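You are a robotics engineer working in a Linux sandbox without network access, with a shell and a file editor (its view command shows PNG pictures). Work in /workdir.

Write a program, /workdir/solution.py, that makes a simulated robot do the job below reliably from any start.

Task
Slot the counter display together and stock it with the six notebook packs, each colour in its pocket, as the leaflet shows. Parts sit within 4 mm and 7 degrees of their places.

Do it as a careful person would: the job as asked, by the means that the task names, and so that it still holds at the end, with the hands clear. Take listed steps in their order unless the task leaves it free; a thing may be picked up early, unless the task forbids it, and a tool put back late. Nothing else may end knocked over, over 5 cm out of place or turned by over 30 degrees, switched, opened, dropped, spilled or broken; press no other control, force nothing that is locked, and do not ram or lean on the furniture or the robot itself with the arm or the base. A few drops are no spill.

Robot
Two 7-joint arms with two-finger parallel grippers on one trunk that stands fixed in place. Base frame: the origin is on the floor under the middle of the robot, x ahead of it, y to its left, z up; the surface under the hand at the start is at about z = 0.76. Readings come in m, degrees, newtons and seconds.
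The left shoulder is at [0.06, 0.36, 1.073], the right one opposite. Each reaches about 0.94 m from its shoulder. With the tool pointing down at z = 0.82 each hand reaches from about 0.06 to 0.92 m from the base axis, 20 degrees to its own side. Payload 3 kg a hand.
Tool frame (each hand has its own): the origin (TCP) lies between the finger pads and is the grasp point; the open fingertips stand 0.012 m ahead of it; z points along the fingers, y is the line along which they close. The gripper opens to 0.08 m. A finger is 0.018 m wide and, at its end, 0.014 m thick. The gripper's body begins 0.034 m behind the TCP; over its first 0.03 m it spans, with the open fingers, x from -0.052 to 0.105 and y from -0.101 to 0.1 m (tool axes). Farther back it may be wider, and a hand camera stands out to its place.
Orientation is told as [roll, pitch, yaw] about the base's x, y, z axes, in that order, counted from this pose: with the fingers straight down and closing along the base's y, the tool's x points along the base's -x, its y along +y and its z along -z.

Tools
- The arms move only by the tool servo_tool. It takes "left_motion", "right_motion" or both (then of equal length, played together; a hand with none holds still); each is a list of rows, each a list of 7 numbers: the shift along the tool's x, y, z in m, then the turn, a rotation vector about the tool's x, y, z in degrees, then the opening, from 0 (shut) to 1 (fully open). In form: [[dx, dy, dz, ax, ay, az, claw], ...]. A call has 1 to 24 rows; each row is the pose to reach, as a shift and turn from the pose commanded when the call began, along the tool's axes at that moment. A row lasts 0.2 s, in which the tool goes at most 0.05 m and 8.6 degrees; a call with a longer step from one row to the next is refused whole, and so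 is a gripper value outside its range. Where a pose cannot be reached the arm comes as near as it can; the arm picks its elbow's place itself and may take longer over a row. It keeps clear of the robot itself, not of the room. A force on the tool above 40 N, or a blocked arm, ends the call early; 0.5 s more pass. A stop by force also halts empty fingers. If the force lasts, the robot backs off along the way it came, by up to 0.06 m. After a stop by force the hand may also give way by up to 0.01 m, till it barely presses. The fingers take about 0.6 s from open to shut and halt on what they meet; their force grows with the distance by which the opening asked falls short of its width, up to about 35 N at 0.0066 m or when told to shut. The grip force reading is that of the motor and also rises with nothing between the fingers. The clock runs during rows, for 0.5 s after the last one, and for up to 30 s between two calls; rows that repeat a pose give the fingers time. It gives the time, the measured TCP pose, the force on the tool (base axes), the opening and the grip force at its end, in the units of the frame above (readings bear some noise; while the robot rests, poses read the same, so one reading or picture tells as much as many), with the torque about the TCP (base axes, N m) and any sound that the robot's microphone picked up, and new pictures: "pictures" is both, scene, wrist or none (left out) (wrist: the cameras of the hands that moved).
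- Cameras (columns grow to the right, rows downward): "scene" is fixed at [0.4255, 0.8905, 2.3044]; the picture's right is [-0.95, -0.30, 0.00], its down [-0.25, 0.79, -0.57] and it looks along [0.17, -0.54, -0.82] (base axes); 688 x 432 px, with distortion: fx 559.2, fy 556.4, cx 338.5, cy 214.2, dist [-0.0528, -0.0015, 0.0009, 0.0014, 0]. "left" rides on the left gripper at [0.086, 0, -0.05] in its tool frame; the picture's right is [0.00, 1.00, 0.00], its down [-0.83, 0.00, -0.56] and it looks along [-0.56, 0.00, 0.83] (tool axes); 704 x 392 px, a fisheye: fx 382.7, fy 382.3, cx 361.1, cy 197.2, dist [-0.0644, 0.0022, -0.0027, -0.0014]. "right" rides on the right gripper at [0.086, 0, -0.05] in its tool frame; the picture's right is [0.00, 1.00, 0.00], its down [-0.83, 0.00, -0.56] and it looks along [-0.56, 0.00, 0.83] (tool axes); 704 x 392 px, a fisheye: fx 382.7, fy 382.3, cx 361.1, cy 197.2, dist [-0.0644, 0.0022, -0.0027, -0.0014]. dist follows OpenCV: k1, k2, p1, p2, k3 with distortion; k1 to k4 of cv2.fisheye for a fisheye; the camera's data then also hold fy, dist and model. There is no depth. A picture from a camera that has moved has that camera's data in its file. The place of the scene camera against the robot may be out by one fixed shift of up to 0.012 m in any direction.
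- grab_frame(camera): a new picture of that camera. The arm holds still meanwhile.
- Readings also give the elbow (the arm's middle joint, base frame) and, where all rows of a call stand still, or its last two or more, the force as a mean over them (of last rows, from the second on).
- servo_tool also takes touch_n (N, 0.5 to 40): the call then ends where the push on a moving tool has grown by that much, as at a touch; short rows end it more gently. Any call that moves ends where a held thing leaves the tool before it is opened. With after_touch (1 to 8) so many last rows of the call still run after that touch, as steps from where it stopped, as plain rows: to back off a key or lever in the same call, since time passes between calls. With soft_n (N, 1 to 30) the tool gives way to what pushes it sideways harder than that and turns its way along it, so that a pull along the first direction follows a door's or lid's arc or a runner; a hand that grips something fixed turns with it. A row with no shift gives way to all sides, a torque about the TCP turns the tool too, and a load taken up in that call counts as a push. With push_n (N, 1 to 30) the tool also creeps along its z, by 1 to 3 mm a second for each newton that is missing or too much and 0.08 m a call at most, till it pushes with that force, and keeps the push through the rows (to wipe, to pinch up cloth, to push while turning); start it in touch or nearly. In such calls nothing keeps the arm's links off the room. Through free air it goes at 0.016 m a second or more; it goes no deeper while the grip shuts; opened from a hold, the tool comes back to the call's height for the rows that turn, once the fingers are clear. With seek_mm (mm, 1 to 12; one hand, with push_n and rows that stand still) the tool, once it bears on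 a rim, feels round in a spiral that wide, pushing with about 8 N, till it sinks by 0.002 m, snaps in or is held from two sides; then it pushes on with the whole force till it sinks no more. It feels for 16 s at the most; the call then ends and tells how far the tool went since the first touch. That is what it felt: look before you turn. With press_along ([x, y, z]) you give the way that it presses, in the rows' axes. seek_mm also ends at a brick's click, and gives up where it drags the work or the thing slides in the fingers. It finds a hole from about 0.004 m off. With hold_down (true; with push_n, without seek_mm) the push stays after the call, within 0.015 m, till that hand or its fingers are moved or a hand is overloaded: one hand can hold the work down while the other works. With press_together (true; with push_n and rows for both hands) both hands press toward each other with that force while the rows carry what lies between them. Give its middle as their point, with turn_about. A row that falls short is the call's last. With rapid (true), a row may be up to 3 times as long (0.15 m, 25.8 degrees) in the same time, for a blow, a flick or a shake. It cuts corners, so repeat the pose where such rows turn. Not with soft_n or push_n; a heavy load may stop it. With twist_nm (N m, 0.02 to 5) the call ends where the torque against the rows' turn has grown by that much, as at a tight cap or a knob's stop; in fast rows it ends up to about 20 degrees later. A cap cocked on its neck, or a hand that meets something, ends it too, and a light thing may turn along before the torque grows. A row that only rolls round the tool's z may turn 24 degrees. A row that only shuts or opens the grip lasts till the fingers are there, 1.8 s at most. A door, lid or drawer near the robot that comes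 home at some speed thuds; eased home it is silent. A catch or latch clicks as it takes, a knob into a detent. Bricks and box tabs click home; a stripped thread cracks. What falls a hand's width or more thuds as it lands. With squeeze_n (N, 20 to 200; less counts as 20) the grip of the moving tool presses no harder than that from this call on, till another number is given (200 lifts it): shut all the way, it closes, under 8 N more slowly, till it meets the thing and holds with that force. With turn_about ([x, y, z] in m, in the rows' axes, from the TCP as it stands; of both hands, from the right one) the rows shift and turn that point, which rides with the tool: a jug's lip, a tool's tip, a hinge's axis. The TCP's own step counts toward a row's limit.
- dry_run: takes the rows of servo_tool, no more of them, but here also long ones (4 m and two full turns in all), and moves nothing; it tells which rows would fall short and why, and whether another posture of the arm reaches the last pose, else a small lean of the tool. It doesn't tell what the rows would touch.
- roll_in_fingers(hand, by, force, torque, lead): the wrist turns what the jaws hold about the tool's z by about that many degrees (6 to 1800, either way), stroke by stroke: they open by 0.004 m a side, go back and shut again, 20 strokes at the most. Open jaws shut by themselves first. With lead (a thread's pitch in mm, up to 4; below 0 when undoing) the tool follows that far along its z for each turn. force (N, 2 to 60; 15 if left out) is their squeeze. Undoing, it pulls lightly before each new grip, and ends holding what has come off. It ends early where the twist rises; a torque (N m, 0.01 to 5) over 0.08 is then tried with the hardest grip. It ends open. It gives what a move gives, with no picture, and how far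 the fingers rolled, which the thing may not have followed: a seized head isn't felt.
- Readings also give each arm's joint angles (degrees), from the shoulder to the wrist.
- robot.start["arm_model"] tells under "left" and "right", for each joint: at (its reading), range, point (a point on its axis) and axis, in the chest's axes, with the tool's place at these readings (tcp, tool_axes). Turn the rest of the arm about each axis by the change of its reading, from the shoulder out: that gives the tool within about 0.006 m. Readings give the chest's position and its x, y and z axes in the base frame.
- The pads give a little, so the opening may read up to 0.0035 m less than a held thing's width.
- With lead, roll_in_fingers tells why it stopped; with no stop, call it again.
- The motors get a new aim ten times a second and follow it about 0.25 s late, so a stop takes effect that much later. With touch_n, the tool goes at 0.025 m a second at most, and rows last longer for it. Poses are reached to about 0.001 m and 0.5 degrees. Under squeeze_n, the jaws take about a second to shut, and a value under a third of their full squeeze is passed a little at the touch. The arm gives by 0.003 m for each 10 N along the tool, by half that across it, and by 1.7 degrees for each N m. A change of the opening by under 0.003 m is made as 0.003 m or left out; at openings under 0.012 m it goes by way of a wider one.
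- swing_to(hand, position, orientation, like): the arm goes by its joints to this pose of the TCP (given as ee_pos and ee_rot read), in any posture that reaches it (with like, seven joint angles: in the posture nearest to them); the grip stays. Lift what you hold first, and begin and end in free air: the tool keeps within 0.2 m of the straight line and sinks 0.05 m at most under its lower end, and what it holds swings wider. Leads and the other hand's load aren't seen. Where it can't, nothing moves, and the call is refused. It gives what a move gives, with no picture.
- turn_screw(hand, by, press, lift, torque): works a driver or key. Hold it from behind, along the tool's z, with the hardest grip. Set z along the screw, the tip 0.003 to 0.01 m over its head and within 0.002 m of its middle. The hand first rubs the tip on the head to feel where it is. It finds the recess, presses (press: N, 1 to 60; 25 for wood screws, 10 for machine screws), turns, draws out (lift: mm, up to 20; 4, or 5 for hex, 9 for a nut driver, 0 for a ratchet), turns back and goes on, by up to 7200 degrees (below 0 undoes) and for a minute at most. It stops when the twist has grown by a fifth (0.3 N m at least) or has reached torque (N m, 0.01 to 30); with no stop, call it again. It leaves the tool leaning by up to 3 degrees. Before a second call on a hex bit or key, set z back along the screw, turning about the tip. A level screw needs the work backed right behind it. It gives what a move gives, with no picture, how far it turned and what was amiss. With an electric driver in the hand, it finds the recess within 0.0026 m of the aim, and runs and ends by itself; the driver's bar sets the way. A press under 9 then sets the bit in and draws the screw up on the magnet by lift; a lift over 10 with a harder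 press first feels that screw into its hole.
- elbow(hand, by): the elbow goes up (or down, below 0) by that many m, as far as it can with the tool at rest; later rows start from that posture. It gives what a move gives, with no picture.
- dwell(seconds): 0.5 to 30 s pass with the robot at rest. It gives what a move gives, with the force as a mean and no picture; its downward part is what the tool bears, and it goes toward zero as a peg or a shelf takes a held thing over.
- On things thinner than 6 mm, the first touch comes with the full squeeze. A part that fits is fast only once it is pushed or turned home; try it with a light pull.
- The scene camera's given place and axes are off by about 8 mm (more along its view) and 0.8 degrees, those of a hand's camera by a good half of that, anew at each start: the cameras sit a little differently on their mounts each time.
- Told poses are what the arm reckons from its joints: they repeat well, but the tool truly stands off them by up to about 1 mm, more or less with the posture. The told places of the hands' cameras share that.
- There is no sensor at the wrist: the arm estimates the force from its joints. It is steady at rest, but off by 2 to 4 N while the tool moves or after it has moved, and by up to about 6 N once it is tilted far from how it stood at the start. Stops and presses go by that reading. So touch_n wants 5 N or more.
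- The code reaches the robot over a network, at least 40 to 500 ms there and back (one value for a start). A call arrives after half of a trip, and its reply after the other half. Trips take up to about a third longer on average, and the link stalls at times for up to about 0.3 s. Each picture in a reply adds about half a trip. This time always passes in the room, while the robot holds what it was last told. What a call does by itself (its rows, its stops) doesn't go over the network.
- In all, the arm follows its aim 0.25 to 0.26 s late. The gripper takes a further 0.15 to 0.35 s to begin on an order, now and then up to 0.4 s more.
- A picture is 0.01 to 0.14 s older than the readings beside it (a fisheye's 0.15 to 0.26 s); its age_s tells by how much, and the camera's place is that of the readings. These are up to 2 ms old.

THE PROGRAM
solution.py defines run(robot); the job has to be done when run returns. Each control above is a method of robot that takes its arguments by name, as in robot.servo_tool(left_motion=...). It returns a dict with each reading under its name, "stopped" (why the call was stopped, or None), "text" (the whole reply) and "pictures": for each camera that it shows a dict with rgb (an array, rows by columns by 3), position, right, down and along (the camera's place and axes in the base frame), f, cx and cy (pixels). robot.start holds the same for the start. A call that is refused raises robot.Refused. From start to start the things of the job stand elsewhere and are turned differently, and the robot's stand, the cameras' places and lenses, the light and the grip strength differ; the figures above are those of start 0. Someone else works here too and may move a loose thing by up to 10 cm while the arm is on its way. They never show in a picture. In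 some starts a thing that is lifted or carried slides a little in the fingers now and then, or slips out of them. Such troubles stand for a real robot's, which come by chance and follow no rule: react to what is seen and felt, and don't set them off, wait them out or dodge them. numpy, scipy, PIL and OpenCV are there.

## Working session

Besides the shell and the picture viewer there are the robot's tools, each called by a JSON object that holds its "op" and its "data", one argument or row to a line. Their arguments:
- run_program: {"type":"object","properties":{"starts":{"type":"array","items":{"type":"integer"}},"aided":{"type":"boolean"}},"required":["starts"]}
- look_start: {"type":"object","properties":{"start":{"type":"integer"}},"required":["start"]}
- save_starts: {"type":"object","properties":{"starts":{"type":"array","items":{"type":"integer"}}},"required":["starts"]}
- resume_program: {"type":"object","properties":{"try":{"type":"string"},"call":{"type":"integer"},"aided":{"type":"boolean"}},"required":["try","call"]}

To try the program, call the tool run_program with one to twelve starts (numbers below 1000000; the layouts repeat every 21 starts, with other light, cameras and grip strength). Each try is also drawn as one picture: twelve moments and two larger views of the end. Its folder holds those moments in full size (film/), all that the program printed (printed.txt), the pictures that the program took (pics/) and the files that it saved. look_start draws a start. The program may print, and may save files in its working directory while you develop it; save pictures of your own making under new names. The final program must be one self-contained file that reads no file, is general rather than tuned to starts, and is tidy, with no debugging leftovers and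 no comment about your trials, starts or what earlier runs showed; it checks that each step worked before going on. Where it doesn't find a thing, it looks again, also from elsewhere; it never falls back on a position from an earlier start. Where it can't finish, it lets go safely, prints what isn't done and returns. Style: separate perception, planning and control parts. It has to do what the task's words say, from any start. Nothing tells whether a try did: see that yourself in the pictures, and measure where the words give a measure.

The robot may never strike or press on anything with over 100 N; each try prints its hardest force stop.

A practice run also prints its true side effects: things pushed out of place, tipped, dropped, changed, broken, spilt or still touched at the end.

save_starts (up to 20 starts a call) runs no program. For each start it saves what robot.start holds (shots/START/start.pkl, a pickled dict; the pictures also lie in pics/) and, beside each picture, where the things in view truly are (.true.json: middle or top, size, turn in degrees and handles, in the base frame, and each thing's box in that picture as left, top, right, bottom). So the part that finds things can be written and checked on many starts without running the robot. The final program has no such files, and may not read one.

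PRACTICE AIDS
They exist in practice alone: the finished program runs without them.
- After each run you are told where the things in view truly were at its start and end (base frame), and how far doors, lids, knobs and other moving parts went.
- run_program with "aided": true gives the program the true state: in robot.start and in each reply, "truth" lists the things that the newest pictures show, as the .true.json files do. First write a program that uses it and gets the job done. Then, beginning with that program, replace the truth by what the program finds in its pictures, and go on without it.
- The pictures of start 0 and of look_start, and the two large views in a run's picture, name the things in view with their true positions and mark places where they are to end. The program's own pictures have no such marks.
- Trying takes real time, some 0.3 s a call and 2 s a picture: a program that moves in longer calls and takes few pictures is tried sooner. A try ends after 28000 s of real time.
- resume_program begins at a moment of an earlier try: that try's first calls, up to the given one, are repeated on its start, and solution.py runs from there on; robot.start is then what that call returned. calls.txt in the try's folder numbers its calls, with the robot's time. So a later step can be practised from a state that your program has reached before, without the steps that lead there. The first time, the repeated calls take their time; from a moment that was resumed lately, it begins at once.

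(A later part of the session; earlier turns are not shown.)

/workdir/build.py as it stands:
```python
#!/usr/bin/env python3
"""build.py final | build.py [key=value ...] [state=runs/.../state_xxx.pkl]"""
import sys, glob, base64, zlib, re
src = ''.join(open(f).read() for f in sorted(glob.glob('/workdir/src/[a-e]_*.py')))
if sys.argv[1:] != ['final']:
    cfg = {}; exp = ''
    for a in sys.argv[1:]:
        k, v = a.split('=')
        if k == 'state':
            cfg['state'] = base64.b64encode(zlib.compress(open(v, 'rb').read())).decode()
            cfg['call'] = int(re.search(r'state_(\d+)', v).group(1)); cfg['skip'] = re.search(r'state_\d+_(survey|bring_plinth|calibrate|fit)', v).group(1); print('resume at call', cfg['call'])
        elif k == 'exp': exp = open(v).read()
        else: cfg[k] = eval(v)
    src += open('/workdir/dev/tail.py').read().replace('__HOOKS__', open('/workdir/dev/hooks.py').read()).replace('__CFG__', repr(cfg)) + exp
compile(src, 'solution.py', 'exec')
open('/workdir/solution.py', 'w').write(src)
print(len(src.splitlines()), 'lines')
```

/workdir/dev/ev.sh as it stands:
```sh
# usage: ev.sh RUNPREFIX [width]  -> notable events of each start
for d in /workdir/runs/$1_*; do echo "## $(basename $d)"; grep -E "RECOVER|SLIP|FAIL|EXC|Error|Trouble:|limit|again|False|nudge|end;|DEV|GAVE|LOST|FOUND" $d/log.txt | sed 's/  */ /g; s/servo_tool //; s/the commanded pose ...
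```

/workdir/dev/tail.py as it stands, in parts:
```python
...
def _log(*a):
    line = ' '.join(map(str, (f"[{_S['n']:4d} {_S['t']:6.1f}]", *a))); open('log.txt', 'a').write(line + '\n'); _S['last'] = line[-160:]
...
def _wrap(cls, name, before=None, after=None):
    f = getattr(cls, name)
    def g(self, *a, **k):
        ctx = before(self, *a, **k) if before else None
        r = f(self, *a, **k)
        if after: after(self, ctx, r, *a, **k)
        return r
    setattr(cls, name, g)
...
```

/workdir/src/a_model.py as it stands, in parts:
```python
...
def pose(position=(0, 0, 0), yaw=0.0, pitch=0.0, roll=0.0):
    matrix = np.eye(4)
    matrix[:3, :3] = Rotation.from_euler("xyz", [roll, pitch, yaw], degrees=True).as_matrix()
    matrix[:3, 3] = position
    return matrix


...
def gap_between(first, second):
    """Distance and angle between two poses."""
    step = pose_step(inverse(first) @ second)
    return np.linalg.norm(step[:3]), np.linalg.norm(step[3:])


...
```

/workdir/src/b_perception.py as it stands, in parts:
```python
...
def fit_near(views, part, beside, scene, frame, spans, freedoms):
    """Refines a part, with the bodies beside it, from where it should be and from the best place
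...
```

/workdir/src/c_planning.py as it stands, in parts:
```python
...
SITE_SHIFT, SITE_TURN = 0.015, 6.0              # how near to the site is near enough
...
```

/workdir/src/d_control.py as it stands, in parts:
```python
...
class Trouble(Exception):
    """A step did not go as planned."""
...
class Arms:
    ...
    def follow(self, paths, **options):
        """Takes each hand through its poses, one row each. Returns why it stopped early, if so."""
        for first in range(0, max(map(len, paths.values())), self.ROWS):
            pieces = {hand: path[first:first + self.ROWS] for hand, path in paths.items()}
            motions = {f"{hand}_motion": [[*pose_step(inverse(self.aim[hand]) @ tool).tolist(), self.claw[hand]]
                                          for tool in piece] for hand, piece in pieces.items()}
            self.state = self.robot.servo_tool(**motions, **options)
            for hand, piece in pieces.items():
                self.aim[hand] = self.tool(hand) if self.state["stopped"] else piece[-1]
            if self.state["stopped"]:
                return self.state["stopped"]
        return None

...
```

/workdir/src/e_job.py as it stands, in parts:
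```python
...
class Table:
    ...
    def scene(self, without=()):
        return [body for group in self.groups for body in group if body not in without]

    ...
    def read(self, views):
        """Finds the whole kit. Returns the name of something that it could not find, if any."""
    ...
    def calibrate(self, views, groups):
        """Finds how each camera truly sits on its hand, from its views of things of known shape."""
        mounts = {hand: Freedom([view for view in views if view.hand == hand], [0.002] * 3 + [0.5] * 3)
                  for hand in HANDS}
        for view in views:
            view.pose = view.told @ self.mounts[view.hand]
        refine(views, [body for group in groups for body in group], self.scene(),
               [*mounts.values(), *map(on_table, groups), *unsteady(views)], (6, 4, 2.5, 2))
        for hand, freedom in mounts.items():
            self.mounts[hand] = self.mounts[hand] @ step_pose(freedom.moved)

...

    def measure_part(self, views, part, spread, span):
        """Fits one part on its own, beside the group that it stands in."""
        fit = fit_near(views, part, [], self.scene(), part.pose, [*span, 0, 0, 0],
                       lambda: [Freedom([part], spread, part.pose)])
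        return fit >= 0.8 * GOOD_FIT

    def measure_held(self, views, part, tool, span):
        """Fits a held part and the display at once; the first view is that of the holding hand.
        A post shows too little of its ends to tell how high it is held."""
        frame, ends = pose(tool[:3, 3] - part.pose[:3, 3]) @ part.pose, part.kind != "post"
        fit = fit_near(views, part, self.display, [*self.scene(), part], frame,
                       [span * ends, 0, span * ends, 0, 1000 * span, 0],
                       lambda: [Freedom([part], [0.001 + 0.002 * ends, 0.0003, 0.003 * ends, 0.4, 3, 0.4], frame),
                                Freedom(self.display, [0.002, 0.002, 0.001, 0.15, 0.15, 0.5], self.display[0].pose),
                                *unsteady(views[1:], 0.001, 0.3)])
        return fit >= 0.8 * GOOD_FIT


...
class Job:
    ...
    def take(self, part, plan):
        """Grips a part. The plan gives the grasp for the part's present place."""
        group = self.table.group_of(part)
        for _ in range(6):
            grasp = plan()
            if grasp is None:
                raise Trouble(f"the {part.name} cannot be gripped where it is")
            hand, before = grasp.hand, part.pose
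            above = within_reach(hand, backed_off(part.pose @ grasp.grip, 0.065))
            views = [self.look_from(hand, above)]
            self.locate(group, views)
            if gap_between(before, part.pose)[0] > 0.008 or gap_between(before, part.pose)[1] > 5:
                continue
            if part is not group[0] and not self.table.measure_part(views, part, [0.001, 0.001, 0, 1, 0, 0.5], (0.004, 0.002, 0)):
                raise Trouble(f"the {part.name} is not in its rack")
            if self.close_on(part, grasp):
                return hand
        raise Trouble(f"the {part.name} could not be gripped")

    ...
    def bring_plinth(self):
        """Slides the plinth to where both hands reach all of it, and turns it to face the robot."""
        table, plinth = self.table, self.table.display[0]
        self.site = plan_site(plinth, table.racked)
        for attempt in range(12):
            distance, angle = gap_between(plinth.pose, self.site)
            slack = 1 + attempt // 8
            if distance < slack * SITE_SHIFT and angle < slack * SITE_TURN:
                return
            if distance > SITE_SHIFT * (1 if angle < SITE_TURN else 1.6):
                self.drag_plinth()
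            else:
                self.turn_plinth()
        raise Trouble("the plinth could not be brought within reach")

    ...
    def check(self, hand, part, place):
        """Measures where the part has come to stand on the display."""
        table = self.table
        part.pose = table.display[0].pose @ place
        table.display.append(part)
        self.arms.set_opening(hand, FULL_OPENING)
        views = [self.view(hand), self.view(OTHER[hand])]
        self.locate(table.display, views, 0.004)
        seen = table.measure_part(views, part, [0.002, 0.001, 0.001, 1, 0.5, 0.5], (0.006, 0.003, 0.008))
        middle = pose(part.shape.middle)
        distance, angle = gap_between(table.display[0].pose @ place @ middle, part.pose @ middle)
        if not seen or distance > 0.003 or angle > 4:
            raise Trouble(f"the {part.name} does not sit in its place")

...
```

View /workdir/v/a.png

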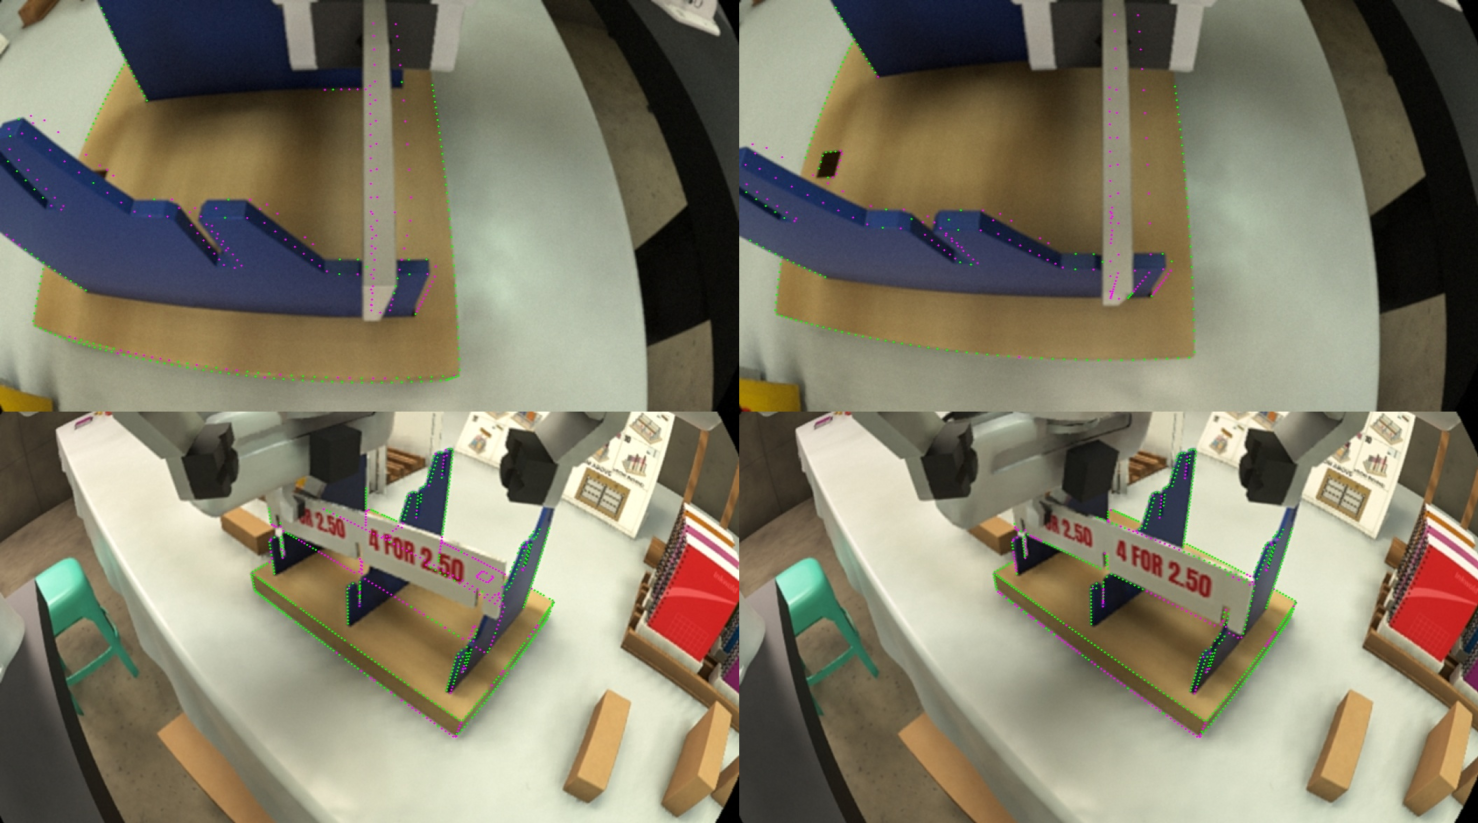

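```bash
cd /workdir; grep -E "mounts" runs/025_*/log.txt | cut -c1-150 | awk 'NR%3==0'; grep -h "  held" runs/025_*/log.txt | awk '{print $(NF-1)}' | sort -n | awk '{a[NR]=$1} END{for(i=1;i<=10;i++) printf "%s ", a[int(NR*i/10)]; print ""}'; cat dev/t8.py; f() { awk -v a=$2 -v b=$3 '{n=substr($0,2,4)+0} n>=a && n<=b' runs/$1/log.txt | grep -v "touch_n': [0-9.]*}  " | sed 's/  */ /g; s/servo_tool //; s/touch_n/t/' | cut -c1-190; }; f 025_start9 300 342 | tail -22; grep -E "=====|slide|drag|turn|close_on" runs/025_start9/log.txt | cut -c1-130
```

```text
runs/025_start0/log.txt:[ 118  293.3] mounts (1.43 -1.97 -3.59 | -0.27 0.58 -0.08) (-0.38 -1.47 1.65 | -0.50 0.07 0.37) plinth (531.9 -53.5 760.0 | 0.
runs/025_start1/log.txt:[ 107  265.8] mounts (-4.60 0.06 6.58 | -0.05 -0.21 0.71) (-0.21 0.30 0.62 | -0.37 -0.25 -0.02) plinth (534.2 -74.3 760.0 | -0
runs/025_start3/log.txt:[  72  180.5] mounts (1.91 4.62 -4.37 | -0.12 0.16 -0.07) (-2.75 -0.97 15.88 | -0.44 0.40 -0.33) plinth (539.1 -69.8 760.0 | -
runs/025_start4/log.txt:[ 139  300.1] mounts (0.51 1.18 -10.80 | -0.17 0.16 0.32) (0.06 1.69 -2.15 | -0.13 0.21 -0.17) plinth (537.7 41.9 760.0 | 0.00
runs/025_start8/log.txt:[ 138  315.4] mounts (4.15 -0.67 14.53 | -0.87 -0.01 -0.30) (2.69 -2.35 -8.70 | -0.40 -0.14 -0.68) plinth (538.8 -7.6 760.0 | 
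runs/025_start9/log.txt:[  96  210.5] mounts (-1.62 3.20 -1.77 | -0.17 0.00 0.52) (1.33 2.98 -5.80 | -0.16 0.01 -0.00) plinth (530.6 -70.6 760.0 | 0.0
0.12 0.60 0.77 0.83 0.86 0.87 0.89 0.91 0.92 0.95 
import sys
sys.argv=['x']
exec(open('paper.py').read())
def draw(job,fn='/workdir/v/a.png',extra=()):
    im=np.full((760,1400,3),255,np.uint8)
    P=lambda p:(int(700-p[1]*1000),int(760-(p[0]-0.3)*1000))
    for b,col in [(b,(0,0,0)) for b in job.table.scene()]+[(b,(0,0,255)) for b in extra]:
        for lo,hi in zip(b.shape.lows,b.shape.highs):
            c=apply(b.pose,[[lo[0],lo[1],0],[hi[0],lo[1],0],[hi[0],hi[1],0],[lo[0],hi[1],0]])
            cv2.polylines(im,[np.array([P(p) for p in c])],True,col,1)
        if 'riser' in b.kind: cv2.putText(im,b.kind[:4],P(b.pose[:3,3]),0,.5,(255,0,0))
    cv2.imwrite(fn,cv2.resize(im,None,fx=.7,fy=.7,interpolation=cv2.INTER_AREA))
if __name__=='__main__':
    import os
    s=int(os.environ['S']); L=LAY[s]; fake=Fake(pickle.load(open(f'/workdir/shots/{s}/start.pkl','rb'))); job=Job(fake); log=[]
    try:
        for stage in job.stages(): stage()
    except Trouble as e: print(e)
    print(' '.join(log)); draw(job)
[ 312 586.0] part high board True (-1.73 0.48 1.24 | 0.33 0.54 0.08) sup 0.92
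[ 312 586.0] ===== fit tall board
[ 315 594.1] confirm board rack True (1.21 -0.17 -0.00 | -0.00 -0.00 -0.02) sup 0.71
[ 315 594.1] part tall board True (0.05 -1.25 -0.00 | -0.69 -0.00 0.05) sup 0.73
[ 320 602.0] close_on tall board left (-35.0 0.0 123.0 | 0.00 0.00 0.00) True w 0.0039
[ 325 610.7] held True moved (0.18 -1.76 2.36 | -0.62 -0.13 -0.08) disp (0.75 -0.45 -1.12 | -0.13 -0.06 0.07) rel (-0.0 44.6 198.6 | -0.69 -0.08 -0.00) sup 0.86 0.85
[ 331 616.7] confirm plinth True (-0.75 0.38 1.13 | 0.13 0.06 -0.06) sup 0.82
[ 331 616.7] held True moved (-0.01 -0.11 0.36 | -0.04 -0.31 0.01) disp (0.76 -0.43 -0.93 | -0.11 -0.10 0.06) rel (0.1 46.5 166.8 | -0.05 -0.24 0.01) sup 0.92 0.80
[ 337 632.4] . {'t': 8} STOP row 11 (left hand): touch l [ 0.5804 -0.0375 0.9091] F[-1.6, 0.1, -0.4] w0.0039
[ 337 632.4] lower 141.9 left 7.1
[ 337 632.4] inserted, height 3.6
[ 342 637.1] confirm plinth True (-1.57 -0.16 0.93 | 0.11 0.10 -0.08) sup 0.84
[ 342 637.1] part tall board True (-1.37 -1.24 0.53 | -0.44 0.22 -0.12) sup 0.88
[ 342 637.1] slide board rack (-0.31 63.32 -0.00 | -0.00 0.00 -0.21)
[ 342 637.1] RECOVER Trouble('the low riser cannot be gripped where it is')
[ 342 637.1] slide board rack (-0.31 63.32 -0.00 | -0.00 0.00 -0.21)
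[ 342 637.1] RECOVER Trouble('the low riser cannot be gripped where it is')
[ 342 637.1] slide board rack (-0.31 63.32 -0.00 | -0.00 0.00 -0.21)
[ 342 637.1] RECOVER Trouble('the low riser cannot be gripped where it is')
[ 342 637.1] slide board rack (-0.31 63.32 -0.00 | -0.00 0.00 -0.21)
[ 342 637.1] EXC Traceback (most recent call last):
[ 342 637.1] end; cpu 291
[   0    0.0] ===== survey
[  14   19.6] ===== bring_plinth
[  22   62.9]  close_on tall riser right (0.0 0.0 59.0 | 0.00 0.00 0.00) True w 0.0293
[  38   90.9]  close_on low riser right (0.0 0.0 29.0 | 0.00 0.00 0.00) True w 0.0293
[  43  102.9]  drag plinth right 20 (683.8 -54.4 798.0 | 0.00 0.00 90.00) (449.2 -62.9 798.0 | 0.00 0.00 90.00)
[  52  123.1]  dragged to (565.3 -58.4 760.0 | 0.00 -0.00 -79.24)
[  52  123.1]  drag plinth right 20 (485.1 -62.0 798.0 | 0.00 0.00 90.00) (449.8 -63.5 798.0 | 0.00 0.00 90.00)
[  60  137.0]  dragged to (548.8 -70.7 760.0 | 0.00 -0.00 -86.46)
[  60  137.0]  drag plinth right 20 (466.3 -23.8 798.0 | 0.00 0.00 90.00) (447.4 -13.2 798.0 | 0.00 0.00 90.00)
[  68  150.8]  dragged to (547.6 -69.8 760.0 | 0.00 -0.00 -86.59)
[  68  150.8]  drag plinth right 20 (465.2 -24.0 798.0 | 0.00 0.00 90.00) (447.6 -14.3 798.0 | 0.00 0.00 90.00)
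[  76  164.4]  dragged to (532.0 -71.1 760.0 | 0.00 -0.00 -91.38)
[  76  164.4] ===== calibrate
[  96  210.5] ===== fit panel
[ 104  231.0]  close_on panel left (56.7 0.0 141.0 | 0.00 0.00 -180.00) True w 0.0039
[ 131  277.9] ===== fit panel
[ 142  305.9]  close_on panel left (56.7 0.0 141.0 | 0.00 0.00 -180.00) True w 0.0039
[ 167  345.2] ===== fit panel
[ 167  345.2]  slide board rack (-0.00 -65.00 0.00 | 0.00 0.00 0.00)
[ 174  358.3]  close_on price board left (0.0 0.0 45.0 | 0.00 0.00 0.00) True w 0.0035
[ 189  384.6]  close_on panel left (56.7 0.0 141.0 | 0.00 0.00 -180.00) True w 0.0039
[ 218  431.6] ===== fit price board
[ 226  446.1]  close_on price board left (-68.0 0.0 45.0 | 0.00 0.00 0.00) True w 0.0031
[ 248  479.6] ===== fit low board
[ 257  497.2]  close_on low board left (-68.0 0.0 75.0 | 0.00 0.00 0.00) True w 0.0035
[ 277  531.0] ===== fit high board
[ 285  547.0]  close_on high board left (-68.0 0.0 93.0 | 0.00 0.00 0.00) True w 0.0039
[ 312  586.0] ===== fit tall board
[ 320  602.0]  close_on tall board left (-35.0 0.0 123.0 | 0.00 0.00 0.00) True w 0.0039
[ 342  637.1]  slide board rack (-0.31 63.32 -0.00 | -0.00 0.00 -0.21)
[ 342  637.1]  slide board rack (-0.31 63.32 -0.00 | -0.00 0.00 -0.21)
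[ 342  637.1]  slide board rack (-0.31 63.32 -0.00 | -0.00 0.00 -0.21)
[ 342  637.1]  slide board rack (-0.31 63.32 -0.00 | -0.00 0.00 -0.21)
  File "solution.py", line 1715, in return_racks
  File "solution.py", line 1694, in slide_rack
```

```bash
cd /workdir; python - <<'E'
import re
p='src/e_job.py'; s=open(p).read()
def rep(a,b,n=1):
    global s
    assert s.count(a)>=1,a
    s=s.replace(a,b) if n==0 else s.replace(a,b,n)
rep("[0.002] * 3 + [0.5] * 3)","[0.003, 0.003, 0.008] + [0.4] * 3)")
rep("""    def measure_part(self, views, part, spread, span):
        \"\"\"Fits one part on its own, beside the group that it stands in.\"\"\"
        fit = fit_near(views, part, [], self.scene(), part.pose, [*span, 0, 0, 0],""",
"""    def measure_part(self, views, part, spread, spans):
        \"\"\"Fits one part on its own, beside the group that it stands in.\"\"\"
        fit = fit_near(views, part, [], self.scene(), part.pose, spans,""")
rep("[0.001, 0.001, 0, 1, 0, 0.5], (0.004, 0.002, 0)):","[0.001, 0.0007, 0, 1, 0, 0.5], (0.004, 0, 0, 4.5, 0, 0)):")
rep("[span * ends, 0, span * ends, 0, 1000 * span, 0],","[span * ends, min(span, 0.003), span * ends, 0, 1000 * span, 0],")
rep("[0.001 + 0.002 * ends, 0.0003, 0.003 * ends, 0.4, 3, 0.4]","[0.001 + 0.002 * ends, 0.001, 0.003 * ends, 0.4, 3, 0.4]")
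rep("""            if distance < slack * SITE_SHIFT and angle < slack * SITE_TURN:
                return""","""            if distance < slack * SITE_SHIFT and angle < slack * SITE_TURN:
                self.site = plinth.pose
                return""")
rep("""        seen = table.measure_part(views, part, [0.002, 0.001, 0.001, 1, 0.5, 0.5], (0.006, 0.003, 0.008))
        middle = pose(part.shape.middle)
        distance, angle = gap_between(table.display[0].pose @ place @ middle, part.pose @ middle)
        if not seen or distance > 0.003 or angle > 4:
            raise Trouble(f"the {part.name} does not sit in its place")""",
"""        seen = table.measure_part(views, part, [0.002, 0.001, 0.0005, 1, 0.5, 0.5], (0.003, 0.002, 0, 0, 0, 0))
        middle = pose(part.shape.middle)
        distance, angle = gap_between(table.display[0].pose @ place @ middle, part.pose @ middle)
        if not seen or distance > 0.005 or angle > 5:
            print(f"the {part.name} does not sit in its place")""")
open(p,'w').write(s)
E
cat >> dev/hooks.py <<'E'
_wrap(Job, 'lift_out', lambda s, h: _log(' lift', s.held[h][0].name, h))
E
python build.py slipstop=1 why=1
```

```text
2051 lines
```

{"op": "run_program", "data": {
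  "starts": [0,2,3,4,5,6,7,9,10,11,13,14]
}}

```text
start 0: the simulator could not run this start; take another

start 2: the program ran to its end; ended at 427 s after 186 calls; force stops 1, the hardest at 40 N; side effects: none; picture: runs/026_start2/film.png
truly, at the start (base frame, m): display plinth middle [0.783, -0.077, 0.773], turned 85.0 degrees; stepped side panel middle [0.766, 0.264, 0.842], turned -95.0 degrees; stepped side panel middle [0.805, 0.261, 0.842], turned -95.0 degrees; stepped side panel middle [0.845, 0.257, 0.842], turned -95.0 degrees; price board middle [0.606, 0.271, 0.788], turned -95.0 degrees; low cross board middle [0.685, 0.263, 0.803], turned -95.0 degrees; high cross board middle [0.725, 0.259, 0.818], turned -95.0 degrees; tall cross board middle [0.884, 0.244, 0.833], turned -95.0 degrees; low riser middle [0.442, 0.211, 0.775], turned 89.0 degrees; low riser middle [0.532, -0.013, 0.775], turned 137.0 degrees; tall riser middle [0.528, -0.176, 0.79], turned 6.0 degrees; tall riser middle [0.502, -0.308, 0.79], turned 87.0 degrees; blue notebook pack middle [0.71, -0.453, 0.839], turned -91.0 degrees; orange notebook pack middle [0.772, -0.324, 0.839], turned -91.0 degrees; red notebook pack middle [0.652, -0.322, 0.839], turned -91.0 degrees; green notebook pack middle [0.77, -0.454, 0.839], turned -91.0 degrees
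truly, at the end (base frame, m): display plinth middle [0.534, -0.06, 0.773], turned -88.0 degrees; stepped side panel middle [0.52, 0.05, 0.845], turned 2.0 degrees; stepped side panel middle [0.658, -0.017, 0.783], turned 130.0 degrees; stepped side panel middle [0.845, 0.257, 0.842], turned -95.0 degrees; price board middle [0.606, 0.271, 0.788], turned -95.0 degrees; low cross board middle [0.685, 0.263, 0.803], turned -95.0 degrees; high cross board middle [0.725, 0.259, 0.818], turned -95.0 degrees; tall cross board middle [0.884, 0.244, 0.833], turned -95.0 degrees; low riser middle [0.442, 0.211, 0.775], turned 89.0 degrees; low riser middle [0.491, 0.347, 0.775], turned 0.0 degrees; tall riser middle [0.516, -0.427, 0.79], turned 0.0 degrees; tall riser middle [0.49, -0.328, 0.79], turned 0.0 degrees; blue notebook pack middle [0.71, -0.453, 0.839], turned -91.0 degrees; orange notebook pack middle [0.772, -0.324, 0.839], turned -91.0 degrees; red notebook pack middle [0.652, -0.322, 0.839], turned -91.0 degrees; green notebook pack middle [0.77, -0.454, 0.839], turned -91.0 degrees
Trying again: the left hand was stopped in row 4 (left hand): the held thing left the tool; the commanded pose is now the measured one.
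[ 186  426.1] DEV STOP

start 3: the program did not end by itself; ended at 23 s after 14 calls; force stops 0; side effects: none; picture: runs/026_start3/film.png
truly, at the start (base frame, m): display plinth middle [0.769, -0.138, 0.773], turned -85.0 degrees; stepped side panel middle [0.777, 0.26, 0.842], turned -92.0 degrees; stepped side panel middle [0.817, 0.258, 0.842], turned -92.0 degrees; stepped side panel middle [0.857, 0.257, 0.842], turned -92.0 degrees; price board middle [0.617, 0.257, 0.788], turned -92.0 degrees; low cross board middle [0.697, 0.254, 0.803], turned -92.0 degrees; high cross board middle [0.737, 0.253, 0.818], turned -92.0 degrees; tall cross board middle [0.896, 0.246, 0.833], turned -92.0 degrees; low riser middle [0.437, 0.201, 0.775], turned 9.0 degrees; low riser middle [0.55, -0.067, 0.775], turned -106.0 degrees; tall riser middle [0.515, -0.195, 0.79], turned 84.0 degrees; tall riser middle [0.562, -0.315, 0.79], turned -10.0 degrees; blue notebook pack middle [0.75, -0.519, 0.839], turned -85.0 degrees; orange notebook pack middle [0.799, -0.384, 0.839], turned -85.0 degrees; red notebook pack middle [0.679, -0.394, 0.839], turned -85.0 degrees; green notebook pack middle [0.809, -0.514, 0.839], turned -85.0 degrees
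truly, at the end (base frame, m): display plinth middle [0.769, -0.138, 0.773], turned -85.0 degrees; stepped side panel middle [0.777, 0.26, 0.842], turned -92.0 degrees; stepped side panel middle [0.817, 0.258, 0.842], turned -92.0 degrees; stepped side panel middle [0.857, 0.257, 0.842], turned -92.0 degrees; price board middle [0.617, 0.257, 0.788], turned -92.0 degrees; low cross board middle [0.697, 0.254, 0.803], turned -92.0 degrees; high cross board middle [0.737, 0.253, 0.818], turned -92.0 degrees; tall cross board middle [0.896, 0.246, 0.833], turned -92.0 degrees; low riser middle [0.437, 0.201, 0.775], turned 9.0 degrees; low riser middle [0.55, -0.067, 0.775], turned -106.0 degrees; tall riser middle [0.515, -0.195, 0.79], turned 84.0 degrees; tall riser middle [0.562, -0.315, 0.79], turned -10.0 degrees; blue notebook pack middle [0.75, -0.519, 0.839], turned -85.0 degrees; orange notebook pack middle [0.799, -0.384, 0.839], turned -85.0 degrees; red notebook pack middle [0.679, -0.394, 0.839], turned -85.0 degrees; green notebook pack middle [0.809, -0.514, 0.839], turned -85.0 degrees

start 4: the program did not end by itself; ended at 21 s after 14 calls; force stops 0; side effects: none; picture: runs/026_start4/film.png
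truly, at the start (base frame, m): display plinth middle [0.751, 0.049, 0.773], turned -89.0 degrees; stepped side panel middle [0.783, 0.341, 0.842], turned -88.0 degrees; stepped side panel middle [0.823, 0.342, 0.842], turned -88.0 degrees; stepped side panel middle [0.862, 0.343, 0.842], turned -88.0 degrees; price board middle [0.623, 0.327, 0.788], turned -88.0 degrees; low cross board middle [0.703, 0.33, 0.803], turned -88.0 degrees; high cross board middle [0.743, 0.331, 0.818], turned -88.0 degrees; tall cross board middle [0.903, 0.335, 0.833], turned -88.0 degrees; low riser middle [0.431, 0.226, 0.775], turned -31.0 degrees; low riser middle [0.549, 0.045, 0.775], turned 81.0 degrees; tall riser middle [0.393, -0.148, 0.79], turned -66.0 degrees; tall riser middle [0.559, -0.139, 0.79], turned -29.0 degrees; blue notebook pack middle [0.727, -0.33, 0.839], turned -95.0 degrees; orange notebook pack middle [0.797, -0.205, 0.839], turned -95.0 degrees; red notebook pack middle [0.677, -0.195, 0.839], turned -95.0 degrees; green notebook pack middle [0.786, -0.335, 0.839], turned -95.0 degrees
truly, at the end (base frame, m): display plinth middle [0.751, 0.049, 0.773], turned -89.0 degrees; stepped side panel middle [0.783, 0.341, 0.842], turned -88.0 degrees; stepped side panel middle [0.823, 0.342, 0.842], turned -88.0 degrees; stepped side panel middle [0.862, 0.343, 0.842], turned -88.0 degrees; price board middle [0.623, 0.327, 0.788], turned -88.0 degrees; low cross board middle [0.703, 0.33, 0.803], turned -88.0 degrees; high cross board middle [0.743, 0.331, 0.818], turned -88.0 degrees; tall cross board middle [0.903, 0.335, 0.833], turned -88.0 degrees; low riser middle [0.431, 0.226, 0.775], turned -31.0 degrees; low riser middle [0.549, 0.045,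 0.775], turned 81.0 degrees; tall riser middle [0.393, -0.148, 0.79], turned -66.0 degrees; tall riser middle [0.559, -0.139, 0.79], turned -29.0 degrees; blue notebook pack middle [0.727, -0.33, 0.839], turned -95.0 degrees; orange notebook pack middle [0.797, -0.205, 0.839], turned -95.0 degrees; red notebook pack middle [0.677, -0.195, 0.839], turned -95.0 degrees; green notebook pack middle [0.786, -0.335, 0.839], turned -95.0 degrees

start 5: the simulator could not run this start; take another

start 6: the simulator could not run this start; take another

start 7: the program ran to its end; ended at 1044 s after 534 calls; force stops 0; side effects: none; picture: runs/026_start7/film.png
truly, at the start (base frame, m): display plinth middle [0.759, -0.048, 0.773], turned -78.0 degrees; stepped side panel middle [0.754, 0.27, 0.842], turned -90.0 degrees; stepped side panel middle [0.794, 0.27, 0.842], turned -90.0 degrees; stepped side panel middle [0.834, 0.27, 0.842], turned -90.0 degrees; price board middle [0.594, 0.262, 0.788], turned -90.0 degrees; low cross board middle [0.674, 0.261, 0.803], turned -90.0 degrees; high cross board middle [0.714, 0.261, 0.818], turned -90.0 degrees; tall cross board middle [0.874, 0.261, 0.833], turned -90.0 degrees; low riser middle [0.488, -0.242, 0.775], turned -95.0 degrees; low riser middle [0.604, -0.276, 0.775], turned 77.0 degrees; tall riser middle [0.55, -0.091, 0.79], turned 45.0 degrees; tall riser middle [0.54, -0.483, 0.79], turned 2.0 degrees; blue notebook pack middle [0.764, -0.49, 0.839], turned -89.0 degrees; orange notebook pack middle [0.823, -0.359, 0.839], turned -89.0 degrees; red notebook pack middle [0.703, -0.361, 0.839], turned -89.0 degrees; green notebook pack middle [0.824, -0.489, 0.839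], turned -89.0 degrees
truly, at the end (base frame, m): display plinth middle [0.538, -0.066, 0.773], turned -89.0 degrees; stepped side panel middle [0.527, 0.044, 0.845], turned 0.0 degrees; stepped side panel middle [0.528, -0.066, 0.845], turned 0.0 degrees; stepped side panel middle [0.528, -0.176, 0.845], turned 0.0 degrees; price board middle [0.471, -0.067, 0.809], turned -89.0 degrees; low cross board middle [0.509, -0.066, 0.824], turned -90.0 degrees; high cross board middle [0.546, -0.066, 0.839], turned -89.0 degrees; tall cross board middle [0.585, -0.066, 0.854], turned -90.0 degrees; low riser middle [0.53, -0.122, 0.801], turned 90.0 degrees; low riser middle [0.528, -0.009, 0.801], turned -89.0 degrees; tall riser middle [0.562, -0.009, 0.816], turned -89.0 degrees; tall riser middle [0.554, -0.24, 0.804], turned -49.0 degrees; blue notebook pack middle [0.764, -0.49, 0.839], turned -89.0 degrees; orange notebook pack middle [0.823, -0.359, 0.839], turned -89.0 degrees; red notebook pack middle [0.703, -0.361, 0.839], turned -89.0 degrees; green notebook pack middle [0.824, -0.489, 0.839], turned -89.0 degrees
Trying again: the right hand was stopped in row 16 (right hand): the held thing left the tool; the commanded pose is now the measured one.
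Trying again: the tall riser cannot be gripped where it is.
Trying again: the tall riser is hemmed in.
y", line 1750, in fetch
  File "solution.py", line 1586, in clear_away
  File "solution.py", line 1601, in nudge
<run_path>.Trouble: the tall riser is hemmed in

start 9: the simulator could not run this start; take another

start 10: the program ran to its end; ended at 872 s after 382 calls; force stops 0; side effects: none; picture: runs/026_start10/film.png
truly, at the start (base frame, m): display plinth middle [0.78, 0.068, 0.773], turned -76.0 degrees; stepped side panel middle [0.784, 0.403, 0.842], turned -88.0 degrees; stepped side panel middle [0.824, 0.405, 0.842], turned -88.0 degrees; stepped side panel middle [0.864, 0.407, 0.842], turned -88.0 degrees; price board middle [0.625, 0.388, 0.788], turned -88.0 degrees; low cross board middle [0.705, 0.391, 0.803], turned -88.0 degrees; high cross board middle [0.745, 0.393, 0.818], turned -88.0 degrees; tall cross board middle [0.905, 0.4, 0.833], turned -88.0 degrees; low riser middle [0.559, 0.335, 0.775], turned -118.0 degrees; low riser middle [0.517, 0.166, 0.775], turned 153.0 degrees; tall riser middle [0.49, -0.08, 0.79], turned 123.0 degrees; tall riser middle [0.514, -0.234, 0.79], turned -178.0 degrees; blue notebook pack middle [0.72, -0.33, 0.839], turned -105.0 degrees; orange notebook pack middle [0.81, -0.219, 0.839], turned -105.0 degrees; red notebook pack middle [0.694, -0.189, 0.839], turned -105.0 degrees; green notebook pack middle [0.778, -0.345, 0.839], turned -105.0 degrees
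truly, at the end (base frame, m): display plinth middle [0.531, 0.072, 0.773], turned -88.0 degrees; stepped side panel middle [0.517, 0.181, 0.845], turned 2.0 degrees; stepped side panel middle [0.521, 0.071, 0.845], turned 2.0 degrees; stepped side panel middle [0.525, -0.039, 0.845], turned 2.0 degrees; price board middle [0.464, 0.069, 0.809], turned -88.0 degrees; low cross board middle [0.502, 0.07, 0.824], turned -88.0 degrees; high cross board middle [0.54, 0.072, 0.839], turned -88.0 degrees; tall cross board middle [0.748, 0.41, 0.784], turned -87.0 degrees; low riser middle [0.44, 0.391, 0.775], turned -180.0 degrees; low riser middle [0.415, 0.291, 0.775], turned 180.0 degrees; tall riser middle [0.39, -0.207, 0.79], turned 90.0 degrees; tall riser middle [0.514, -0.234, 0.79], turned -178.0 degrees; blue notebook pack middle [0.72, -0.33, 0.839], turned -105.0 degrees; orange notebook pack middle [0.81, -0.219, 0.839], turned -105.0 degrees; red notebook pack middle [0.694, -0.189, 0.839], turned -105.0 degrees; green notebook pack middle [0.778, -0.345, 0.839], turned -105.0 degrees
Trying again: the left hand was stopped in row 4 (left hand): the held thing left the tool; the commanded pose is now the measured one.
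[ 382  871.3] DEV STOP

start 11: the program ran to its end; ended at 1676 s after 805 calls; force stops 0; side effects: none; picture: runs/026_start11/film.png
truly, at the start (base frame, m): display plinth middle [0.808, -0.111, 0.773], turned 93.0 degrees; stepped side panel middle [0.782, 0.231, 0.842], turned -92.0 degrees; stepped side panel middle [0.822, 0.229, 0.842], turned -92.0 degrees; stepped side panel middle [0.862, 0.228, 0.842], turned -92.0 degrees; price board middle [0.622, 0.226, 0.788], turned -92.0 degrees; low cross board middle [0.702, 0.224, 0.803], turned -92.0 degrees; high cross board middle [0.742, 0.223, 0.818], turned -92.0 degrees; tall cross board middle [0.902, 0.218, 0.833], turned -92.0 degrees; low riser middle [0.654, -0.058, 0.775], turned 88.0 degrees; low riser middle [0.542, 0.038, 0.775], turned -16.0 degrees; tall riser middle [0.587, -0.308, 0.79], turned 66.0 degrees; tall riser middle [0.624, -0.162, 0.79], turned 9.0 degrees; blue notebook pack middle [0.73, -0.474, 0.839], turned -91.0 degrees; orange notebook pack middle [0.792, -0.345, 0.839], turned -91.0 degrees; red notebook pack middle [0.672, -0.343, 0.839], turned -91.0 degrees; green notebook pack middle [0.79, -0.475, 0.839], turned -91.0 degrees
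truly, at the end (base frame, m): display plinth middle [0.533, -0.095, 0.773], turned -90.0 degrees; stepped side panel middle [0.524, 0.015, 0.845], turned 0.0 degrees; stepped side panel middle [0.523, -0.095, 0.845], turned 0.0 degrees; stepped side panel middle [0.523, -0.205, 0.845], turned 0.0 degrees; price board middle [0.466, -0.096, 0.809], turned -90.0 degrees; low cross board middle [0.504, -0.096, 0.824], turned -90.0 degrees; high cross board middle [0.542, -0.095, 0.839], turned -91.0 degrees; tall cross board middle [0.58, -0.096, 0.854], turned -90.0 degrees; tall riser middle [0.56, -0.04, 0.816], turned -90.0 degrees; blue notebook pack middle [0.487, -0.041, 0.859], turned -92.0 degrees; orange notebook pack middle [0.486, -0.152, 0.859], turned -92.0 degrees; red notebook pack middle [0.526, -0.04, 0.889], turned -91.0 degrees; green notebook pack middle [0.79, -0.475, 0.839], turned -91.0 degrees; pink notebook pack middle [0.732, -0.344, 0.839], turned -91.0 degrees; purple notebook pack middle [0.67, -0.473, 0.839], turned -91.0 degrees; forked post middle [0.879, -0.337, 0.891], turned 27.0 degrees
Trying again: the right hand was stopped in row 18 (right hand): the held thing left the tool; the commanded pose is now the measured one.
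Trying again: the low riser cannot be gripped where it is.
Trying again: the orange pack does not go in.
Trying again: the right hand was stopped in row 5 (right hand): the held thing left the tool; the commanded pose is now the measured one.
[ 805 1675.4] DEV STOP

start 13: the simulator could not run this start; take another

start 14: the program did not end by itself; ended at 24 s after 14 calls; force stops 0; side effects: none; picture: runs/026_start14/film.png
truly, at the start (base frame, m): display plinth middle [0.796, 0.044, 0.773], turned -77.0 degrees; stepped side panel middle [0.773, 0.368, 0.842], turned -89.0 degrees; stepped side panel middle [0.813, 0.369, 0.842], turned -89.0 degrees; stepped side panel middle [0.853, 0.37, 0.842], turned -89.0 degrees; price board middle [0.613, 0.355, 0.788], turned -89.0 degrees; low cross board middle [0.693, 0.357, 0.803], turned -89.0 degrees; high cross board middle [0.733, 0.358, 0.818], turned -89.0 degrees; tall cross board middle [0.893, 0.362, 0.833], turned -89.0 degrees; low riser middle [0.503, -0.081, 0.775], turned -63.0 degrees; low riser middle [0.598, -0.03, 0.775], turned -63.0 degrees; tall riser middle [0.598, 0.085, 0.79], turned -177.0 degrees; tall riser middle [0.56, -0.309, 0.79], turned 109.0 degrees; blue notebook pack middle [0.716, -0.32, 0.839], turned -92.0 degrees; orange notebook pack middle [0.781, -0.192, 0.839], turned -92.0 degrees; red notebook pack middle [0.661, -0.187, 0.839], turned -92.0 degrees; green notebook pack middle [0.776, -0.322, 0.839], turned -92.0 degrees
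truly, at the end (base frame, m): display plinth middle [0.796, 0.044, 0.773], turned -77.0 degrees; stepped side panel middle [0.773, 0.368, 0.842], turned -89.0 degrees; stepped side panel middle [0.813, 0.369, 0.842], turned -89.0 degrees; stepped side panel middle [0.853, 0.37, 0.842], turned -89.0 degrees; price board middle [0.613, 0.355, 0.788], turned -89.0 degrees; low cross board middle [0.693, 0.357, 0.803], turned -89.0 degrees; high cross board middle [0.733, 0.358, 0.818], turned -89.0 degrees; tall cross board middle [0.893, 0.362, 0.833], turned -89.0 degrees; low riser middle [0.503, -0.081, 0.775], turned -63.0 degrees; low riser middle [0.598, -0.03, 0.775], turned -63.0 degrees; tall riser middle [0.598, 0.085, 0.79], turned -177.0 degrees; tall riser middle [0.56, -0.309, 0.79], turned 109.0 degrees; blue notebook pack middle [0.716, -0.32, 0.839], turned -92.0 degrees; orange notebook pack middle [0.781, -0.192, 0.839], turned -92.0 degrees; red notebook pack middle [0.661, -0.187, 0.839], turned -92.0 degrees; green notebook pack middle [0.776, -0.322, 0.839], turned -92.0 degrees
```

```bash
cd /workdir; bash dev/ev.sh 026 150
```

```text
## 026_start0
## 026_start10
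[ 194 452.0] close_on low riser left (-15.0 0.0 29.0 | 0.00 0.00 0.00) False w 0.041
[ 197 456.0] confirm low riser False (0.00 -0.00 0.00 | -0.00 0.00 -0.00) sup 0.01
[ 199 461.2] find_again low riser True (-57.62 -11.61 -0.00 | -0.00 0.00 0.84)
[ 381 871.3] TRAVEL FAIL left (840.7 431.2 924.5 | 0.18 0.13 -87.54) -> (577.2 107.8 1079.0 | -0.00 0.00 -88.04) at (825.8 430.4 1052.7 | 0.20 0.20 -8
[ 381 871.3] RECOVER Trouble('the left hand was stopped in row 4 (left hand): the held thing left the tool; ')
[ 381 871.3] SLIP tall board (827.7 395.9 929.6 | 0.20 0.20 -87.50) room below 0.147
[ 382 871.3] DEV STOP
[ 382 871.3] end; cpu 103
## 026_start11
[ 56 119.4] nudge tall riser (585.7 -307.9 760.0 | -0.00 0.00 67.31)
[ 76 169.1] TRAVEL FAIL right (614.8 -244.6 854.1 | -0.07 20.00 66.51) -> (510.0 -448.6 834.0 | 0.00 20.00 180.00) at (525.4 -416.8 978.4 | -2.20 16.0
[ 76 169.1] RECOVER Trouble('the right hand was stopped in row 18 (right hand): the held thing left the tool; ')
[ 76 169.1] SLIP tall riser (550.8 -422.1 917.5 | -2.12 -3.99 163.45) room below 0.053
[ 247 583.6] close_on low riser left (0.0 0.0 29.0 | 0.00 0.00 -180.00) False w 0.0409
[ 250 587.3] confirm low riser False (0.00 0.00 0.00 | -0.00 -0.00 0.00) sup 0.02
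[ 253 596.6] find_again low riser True (7.76 -80.11 -0.00 | -0.00 0.00 -7.58)
[ 253 596.6] RECOVER Trouble('the low riser cannot be gripped where it is')
[ 265 653.7] nudge low riser (497.2 96.1 760.0 | -0.00 0.00 -7.81)
[ 748 1567.5] RECOVER Trouble('the orange pack does not go in')
[ 804 1675.4] TRAVEL FAIL right (789.5 -473.2 907.5 | -0.15 -0.09 88.88) -> (789.4 -473.2 942.5 | -0.15 -0.09 88.88) at (789.1 -473.3 942.5 | -0.30 -0
[ 804 1675.4] RECOVER Trouble('the right hand was stopped in row 5 (right hand): the held thing left the tool; ')
[ 804 1675.4] SLIP green pack (789.9 -472.6 801.0 | 0.30 0.30 -90.80) room below 0.015
[ 805 1675.4] DEV STOP
[ 805 1675.4] end; cpu 252
## 026_start13
## 026_start14
## 026_start2
[ 82 183.8] . {'push_n': 12, 'press_together': True} STOP row 15 (left hand): the force on the tool passed its limit a l [0.4965 0.0456 0.7833] F[-4.7
[ 86 186.9] confirm plinth False (0.00 -0.00 0.00 | 0.00 0.00 0.00) sup 0.01
[ 90 201.0] find_again plinth True (-3.87 -1.89 0.00 | -0.00 0.00 41.25)
[ 185 426.1] TRAVEL FAIL left (800.9 203.8 942.3 | -0.06 0.03 84.67) -> (585.7 -57.3 961.4 | 0.00 -2.50 -178.30) at (678.0 56.8 1110.8 | -0.90 0.70 -6
[ 185 426.1] RECOVER Trouble('the left hand was stopped in row 4 (left hand): the held thing left the tool; ')
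[ 185 426.1] SLIP panel (700.0 6.4 969.1 | 0.90 -0.70 115.90) room below 0.079
[ 186 426.1] DEV STOP
[ 186 426.1] end; cpu 89
## 026_start3
## 026_start4
## 026_start5
## 026_start6
## 026_start7
[ 524 1022.4] TRAVEL FAIL right (538.5 -483.4 853.9 | 0.05 0.05 -177.64) -> (566.0 -120.4 1015.0 | 0.00 0.00 90.73) at (560.3 -201.4 1014.3 | 0.20 0.3
[ 524 1022.4] RECOVER Trouble('the right hand was stopped in row 16 (right hand): the held thing left the tool; ')
[ 524 1022.4] SLIP tall riser (560.2 -201.8 955.3 | -0.20 -0.30 -68.90) room below 0.034
[ 529 1031.8] confirm tall riser False (0.00 -0.00 -0.00 | 0.00 -0.00 -0.00) sup 0.03
[ 532 1039.0] find_again tall riser False (0.00 -0.00 0.00 | 0.00 0.00 0.00)
[ 534 1043.1] find_again tall riser True (-104.80 -8.83 -0.00 | 0.00 -0.00 -40.64)
[ 534 1043.1] RECOVER Trouble('the tall riser cannot be gripped where it is')
[ 534 1043.1] nudge tall riser (456.7 -151.3 760.0 | 0.00 -0.00 -89.16)
[ 534 1043.1] RECOVER Trouble('the tall riser is hemmed in')
[ 534 1043.1] nudge tall riser (456.7 -151.3 760.0 | 0.00 -0.00 -89.16)
[ 534 1043.1] EXC Traceback (most recent call last):
 File "solution.py", line 1601, in nudge
<run_path>.Trouble: the tall riser is hemmed in
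[ 534 1043.1] end; cpu 370
## 026_start9
```

```bash
cd /workdir; free -m; cat /sys/fs/cgroup/memory.max /sys/fs/cgroup/memory.events /sys/fs/cgroup/memory.peak 2>/dev/null; nproc; for s in 0 3 4 14; do echo "-- $s"; ls runs/026_start$s; cat runs/026_start$s/printed.txt 2>/dev/null | tail -3; cat runs/026_start$s/log.txt 2>/dev/null | tail -3 | cut -c1-150; done; ls -la --time-style=full-iso runs/026_start*/log.txt runs/026_start*/solution.py | cut -c30-
```

```text
               total        used        free      shared  buff/cache   available
Mem:            3984         345        3668          13         188        3638
Swap:              0           0           0
2
-- 0
log.txt
pics
printed.txt
solution.py
state_0000_survey.pkl
[   0    0.0] ===== survey
-- 3
calls.txt
film
film.png
log.txt
pics
printed.txt
solution.py
state_0000_survey.pkl
[   0    0.0] ===== survey
-- 4
calls.txt
film
film.png
log.txt
pics
printed.txt
solution.py
state_0000_survey.pkl
[   0    0.0] ===== survey
-- 14
calls.txt
film
film.png
log.txt
pics
printed.txt
solution.py
state_0000_survey.pkl
[   0    0.0] ===== survey
27 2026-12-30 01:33:49.675280342 +0000 runs/026_start0/log.txt
69 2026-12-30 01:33:48.448153064 +0000 runs/026_start0/solution.py
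03 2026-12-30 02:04:54.021567821 +0000 runs/026_start10/log.txt
69 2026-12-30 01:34:30.384357944 +0000 runs/026_start10/solution.py
45 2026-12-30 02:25:09.570060346 +0000 runs/026_start11/log.txt
69 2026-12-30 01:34:29.185809258 +0000 runs/026_start11/solution.py
27 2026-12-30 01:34:09.218403474 +0000 runs/026_start13/log.txt
69 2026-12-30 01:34:08.122555621 +0000 runs/026_start13/solution.py
27 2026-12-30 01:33:49.085382483 +0000 runs/026_start14/log.txt
69 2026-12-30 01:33:47.762861733 +0000 runs/026_start14/solution.py
75 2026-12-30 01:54:15.124425661 +0000 runs/026_start2/log.txt
69 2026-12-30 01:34:29.372190825 +0000 runs/026_start2/solution.py
27 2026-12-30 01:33:49.535975585 +0000 runs/026_start3/log.txt
69 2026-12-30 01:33:48.308843526 +0000 runs/026_start3/solution.py
27 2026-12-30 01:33:46.193640744 +0000 runs/026_start4/log.txt
69 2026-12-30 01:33:45.017567592 +0000 runs/026_start4/solution.py
27 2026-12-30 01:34:06.794448392 +0000 runs/026_start5/log.txt
69 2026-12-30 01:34:05.635046564 +0000 runs/026_start5/solution.py
27 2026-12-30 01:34:08.187742498 +0000 runs/026_start6/log.txt
69 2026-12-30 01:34:07.007995550 +0000 runs/026_start6/solution.py
97 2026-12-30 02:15:23.801820735 +0000 runs/026_start7/log.txt
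69 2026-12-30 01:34:27.388468979 +0000 runs/026_start7/solution.py
27 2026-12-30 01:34:10.574831665 +0000 runs/026_start9/log.txt
69 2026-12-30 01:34:09.417555531 +0000 runs/026_start9/solution.py
```

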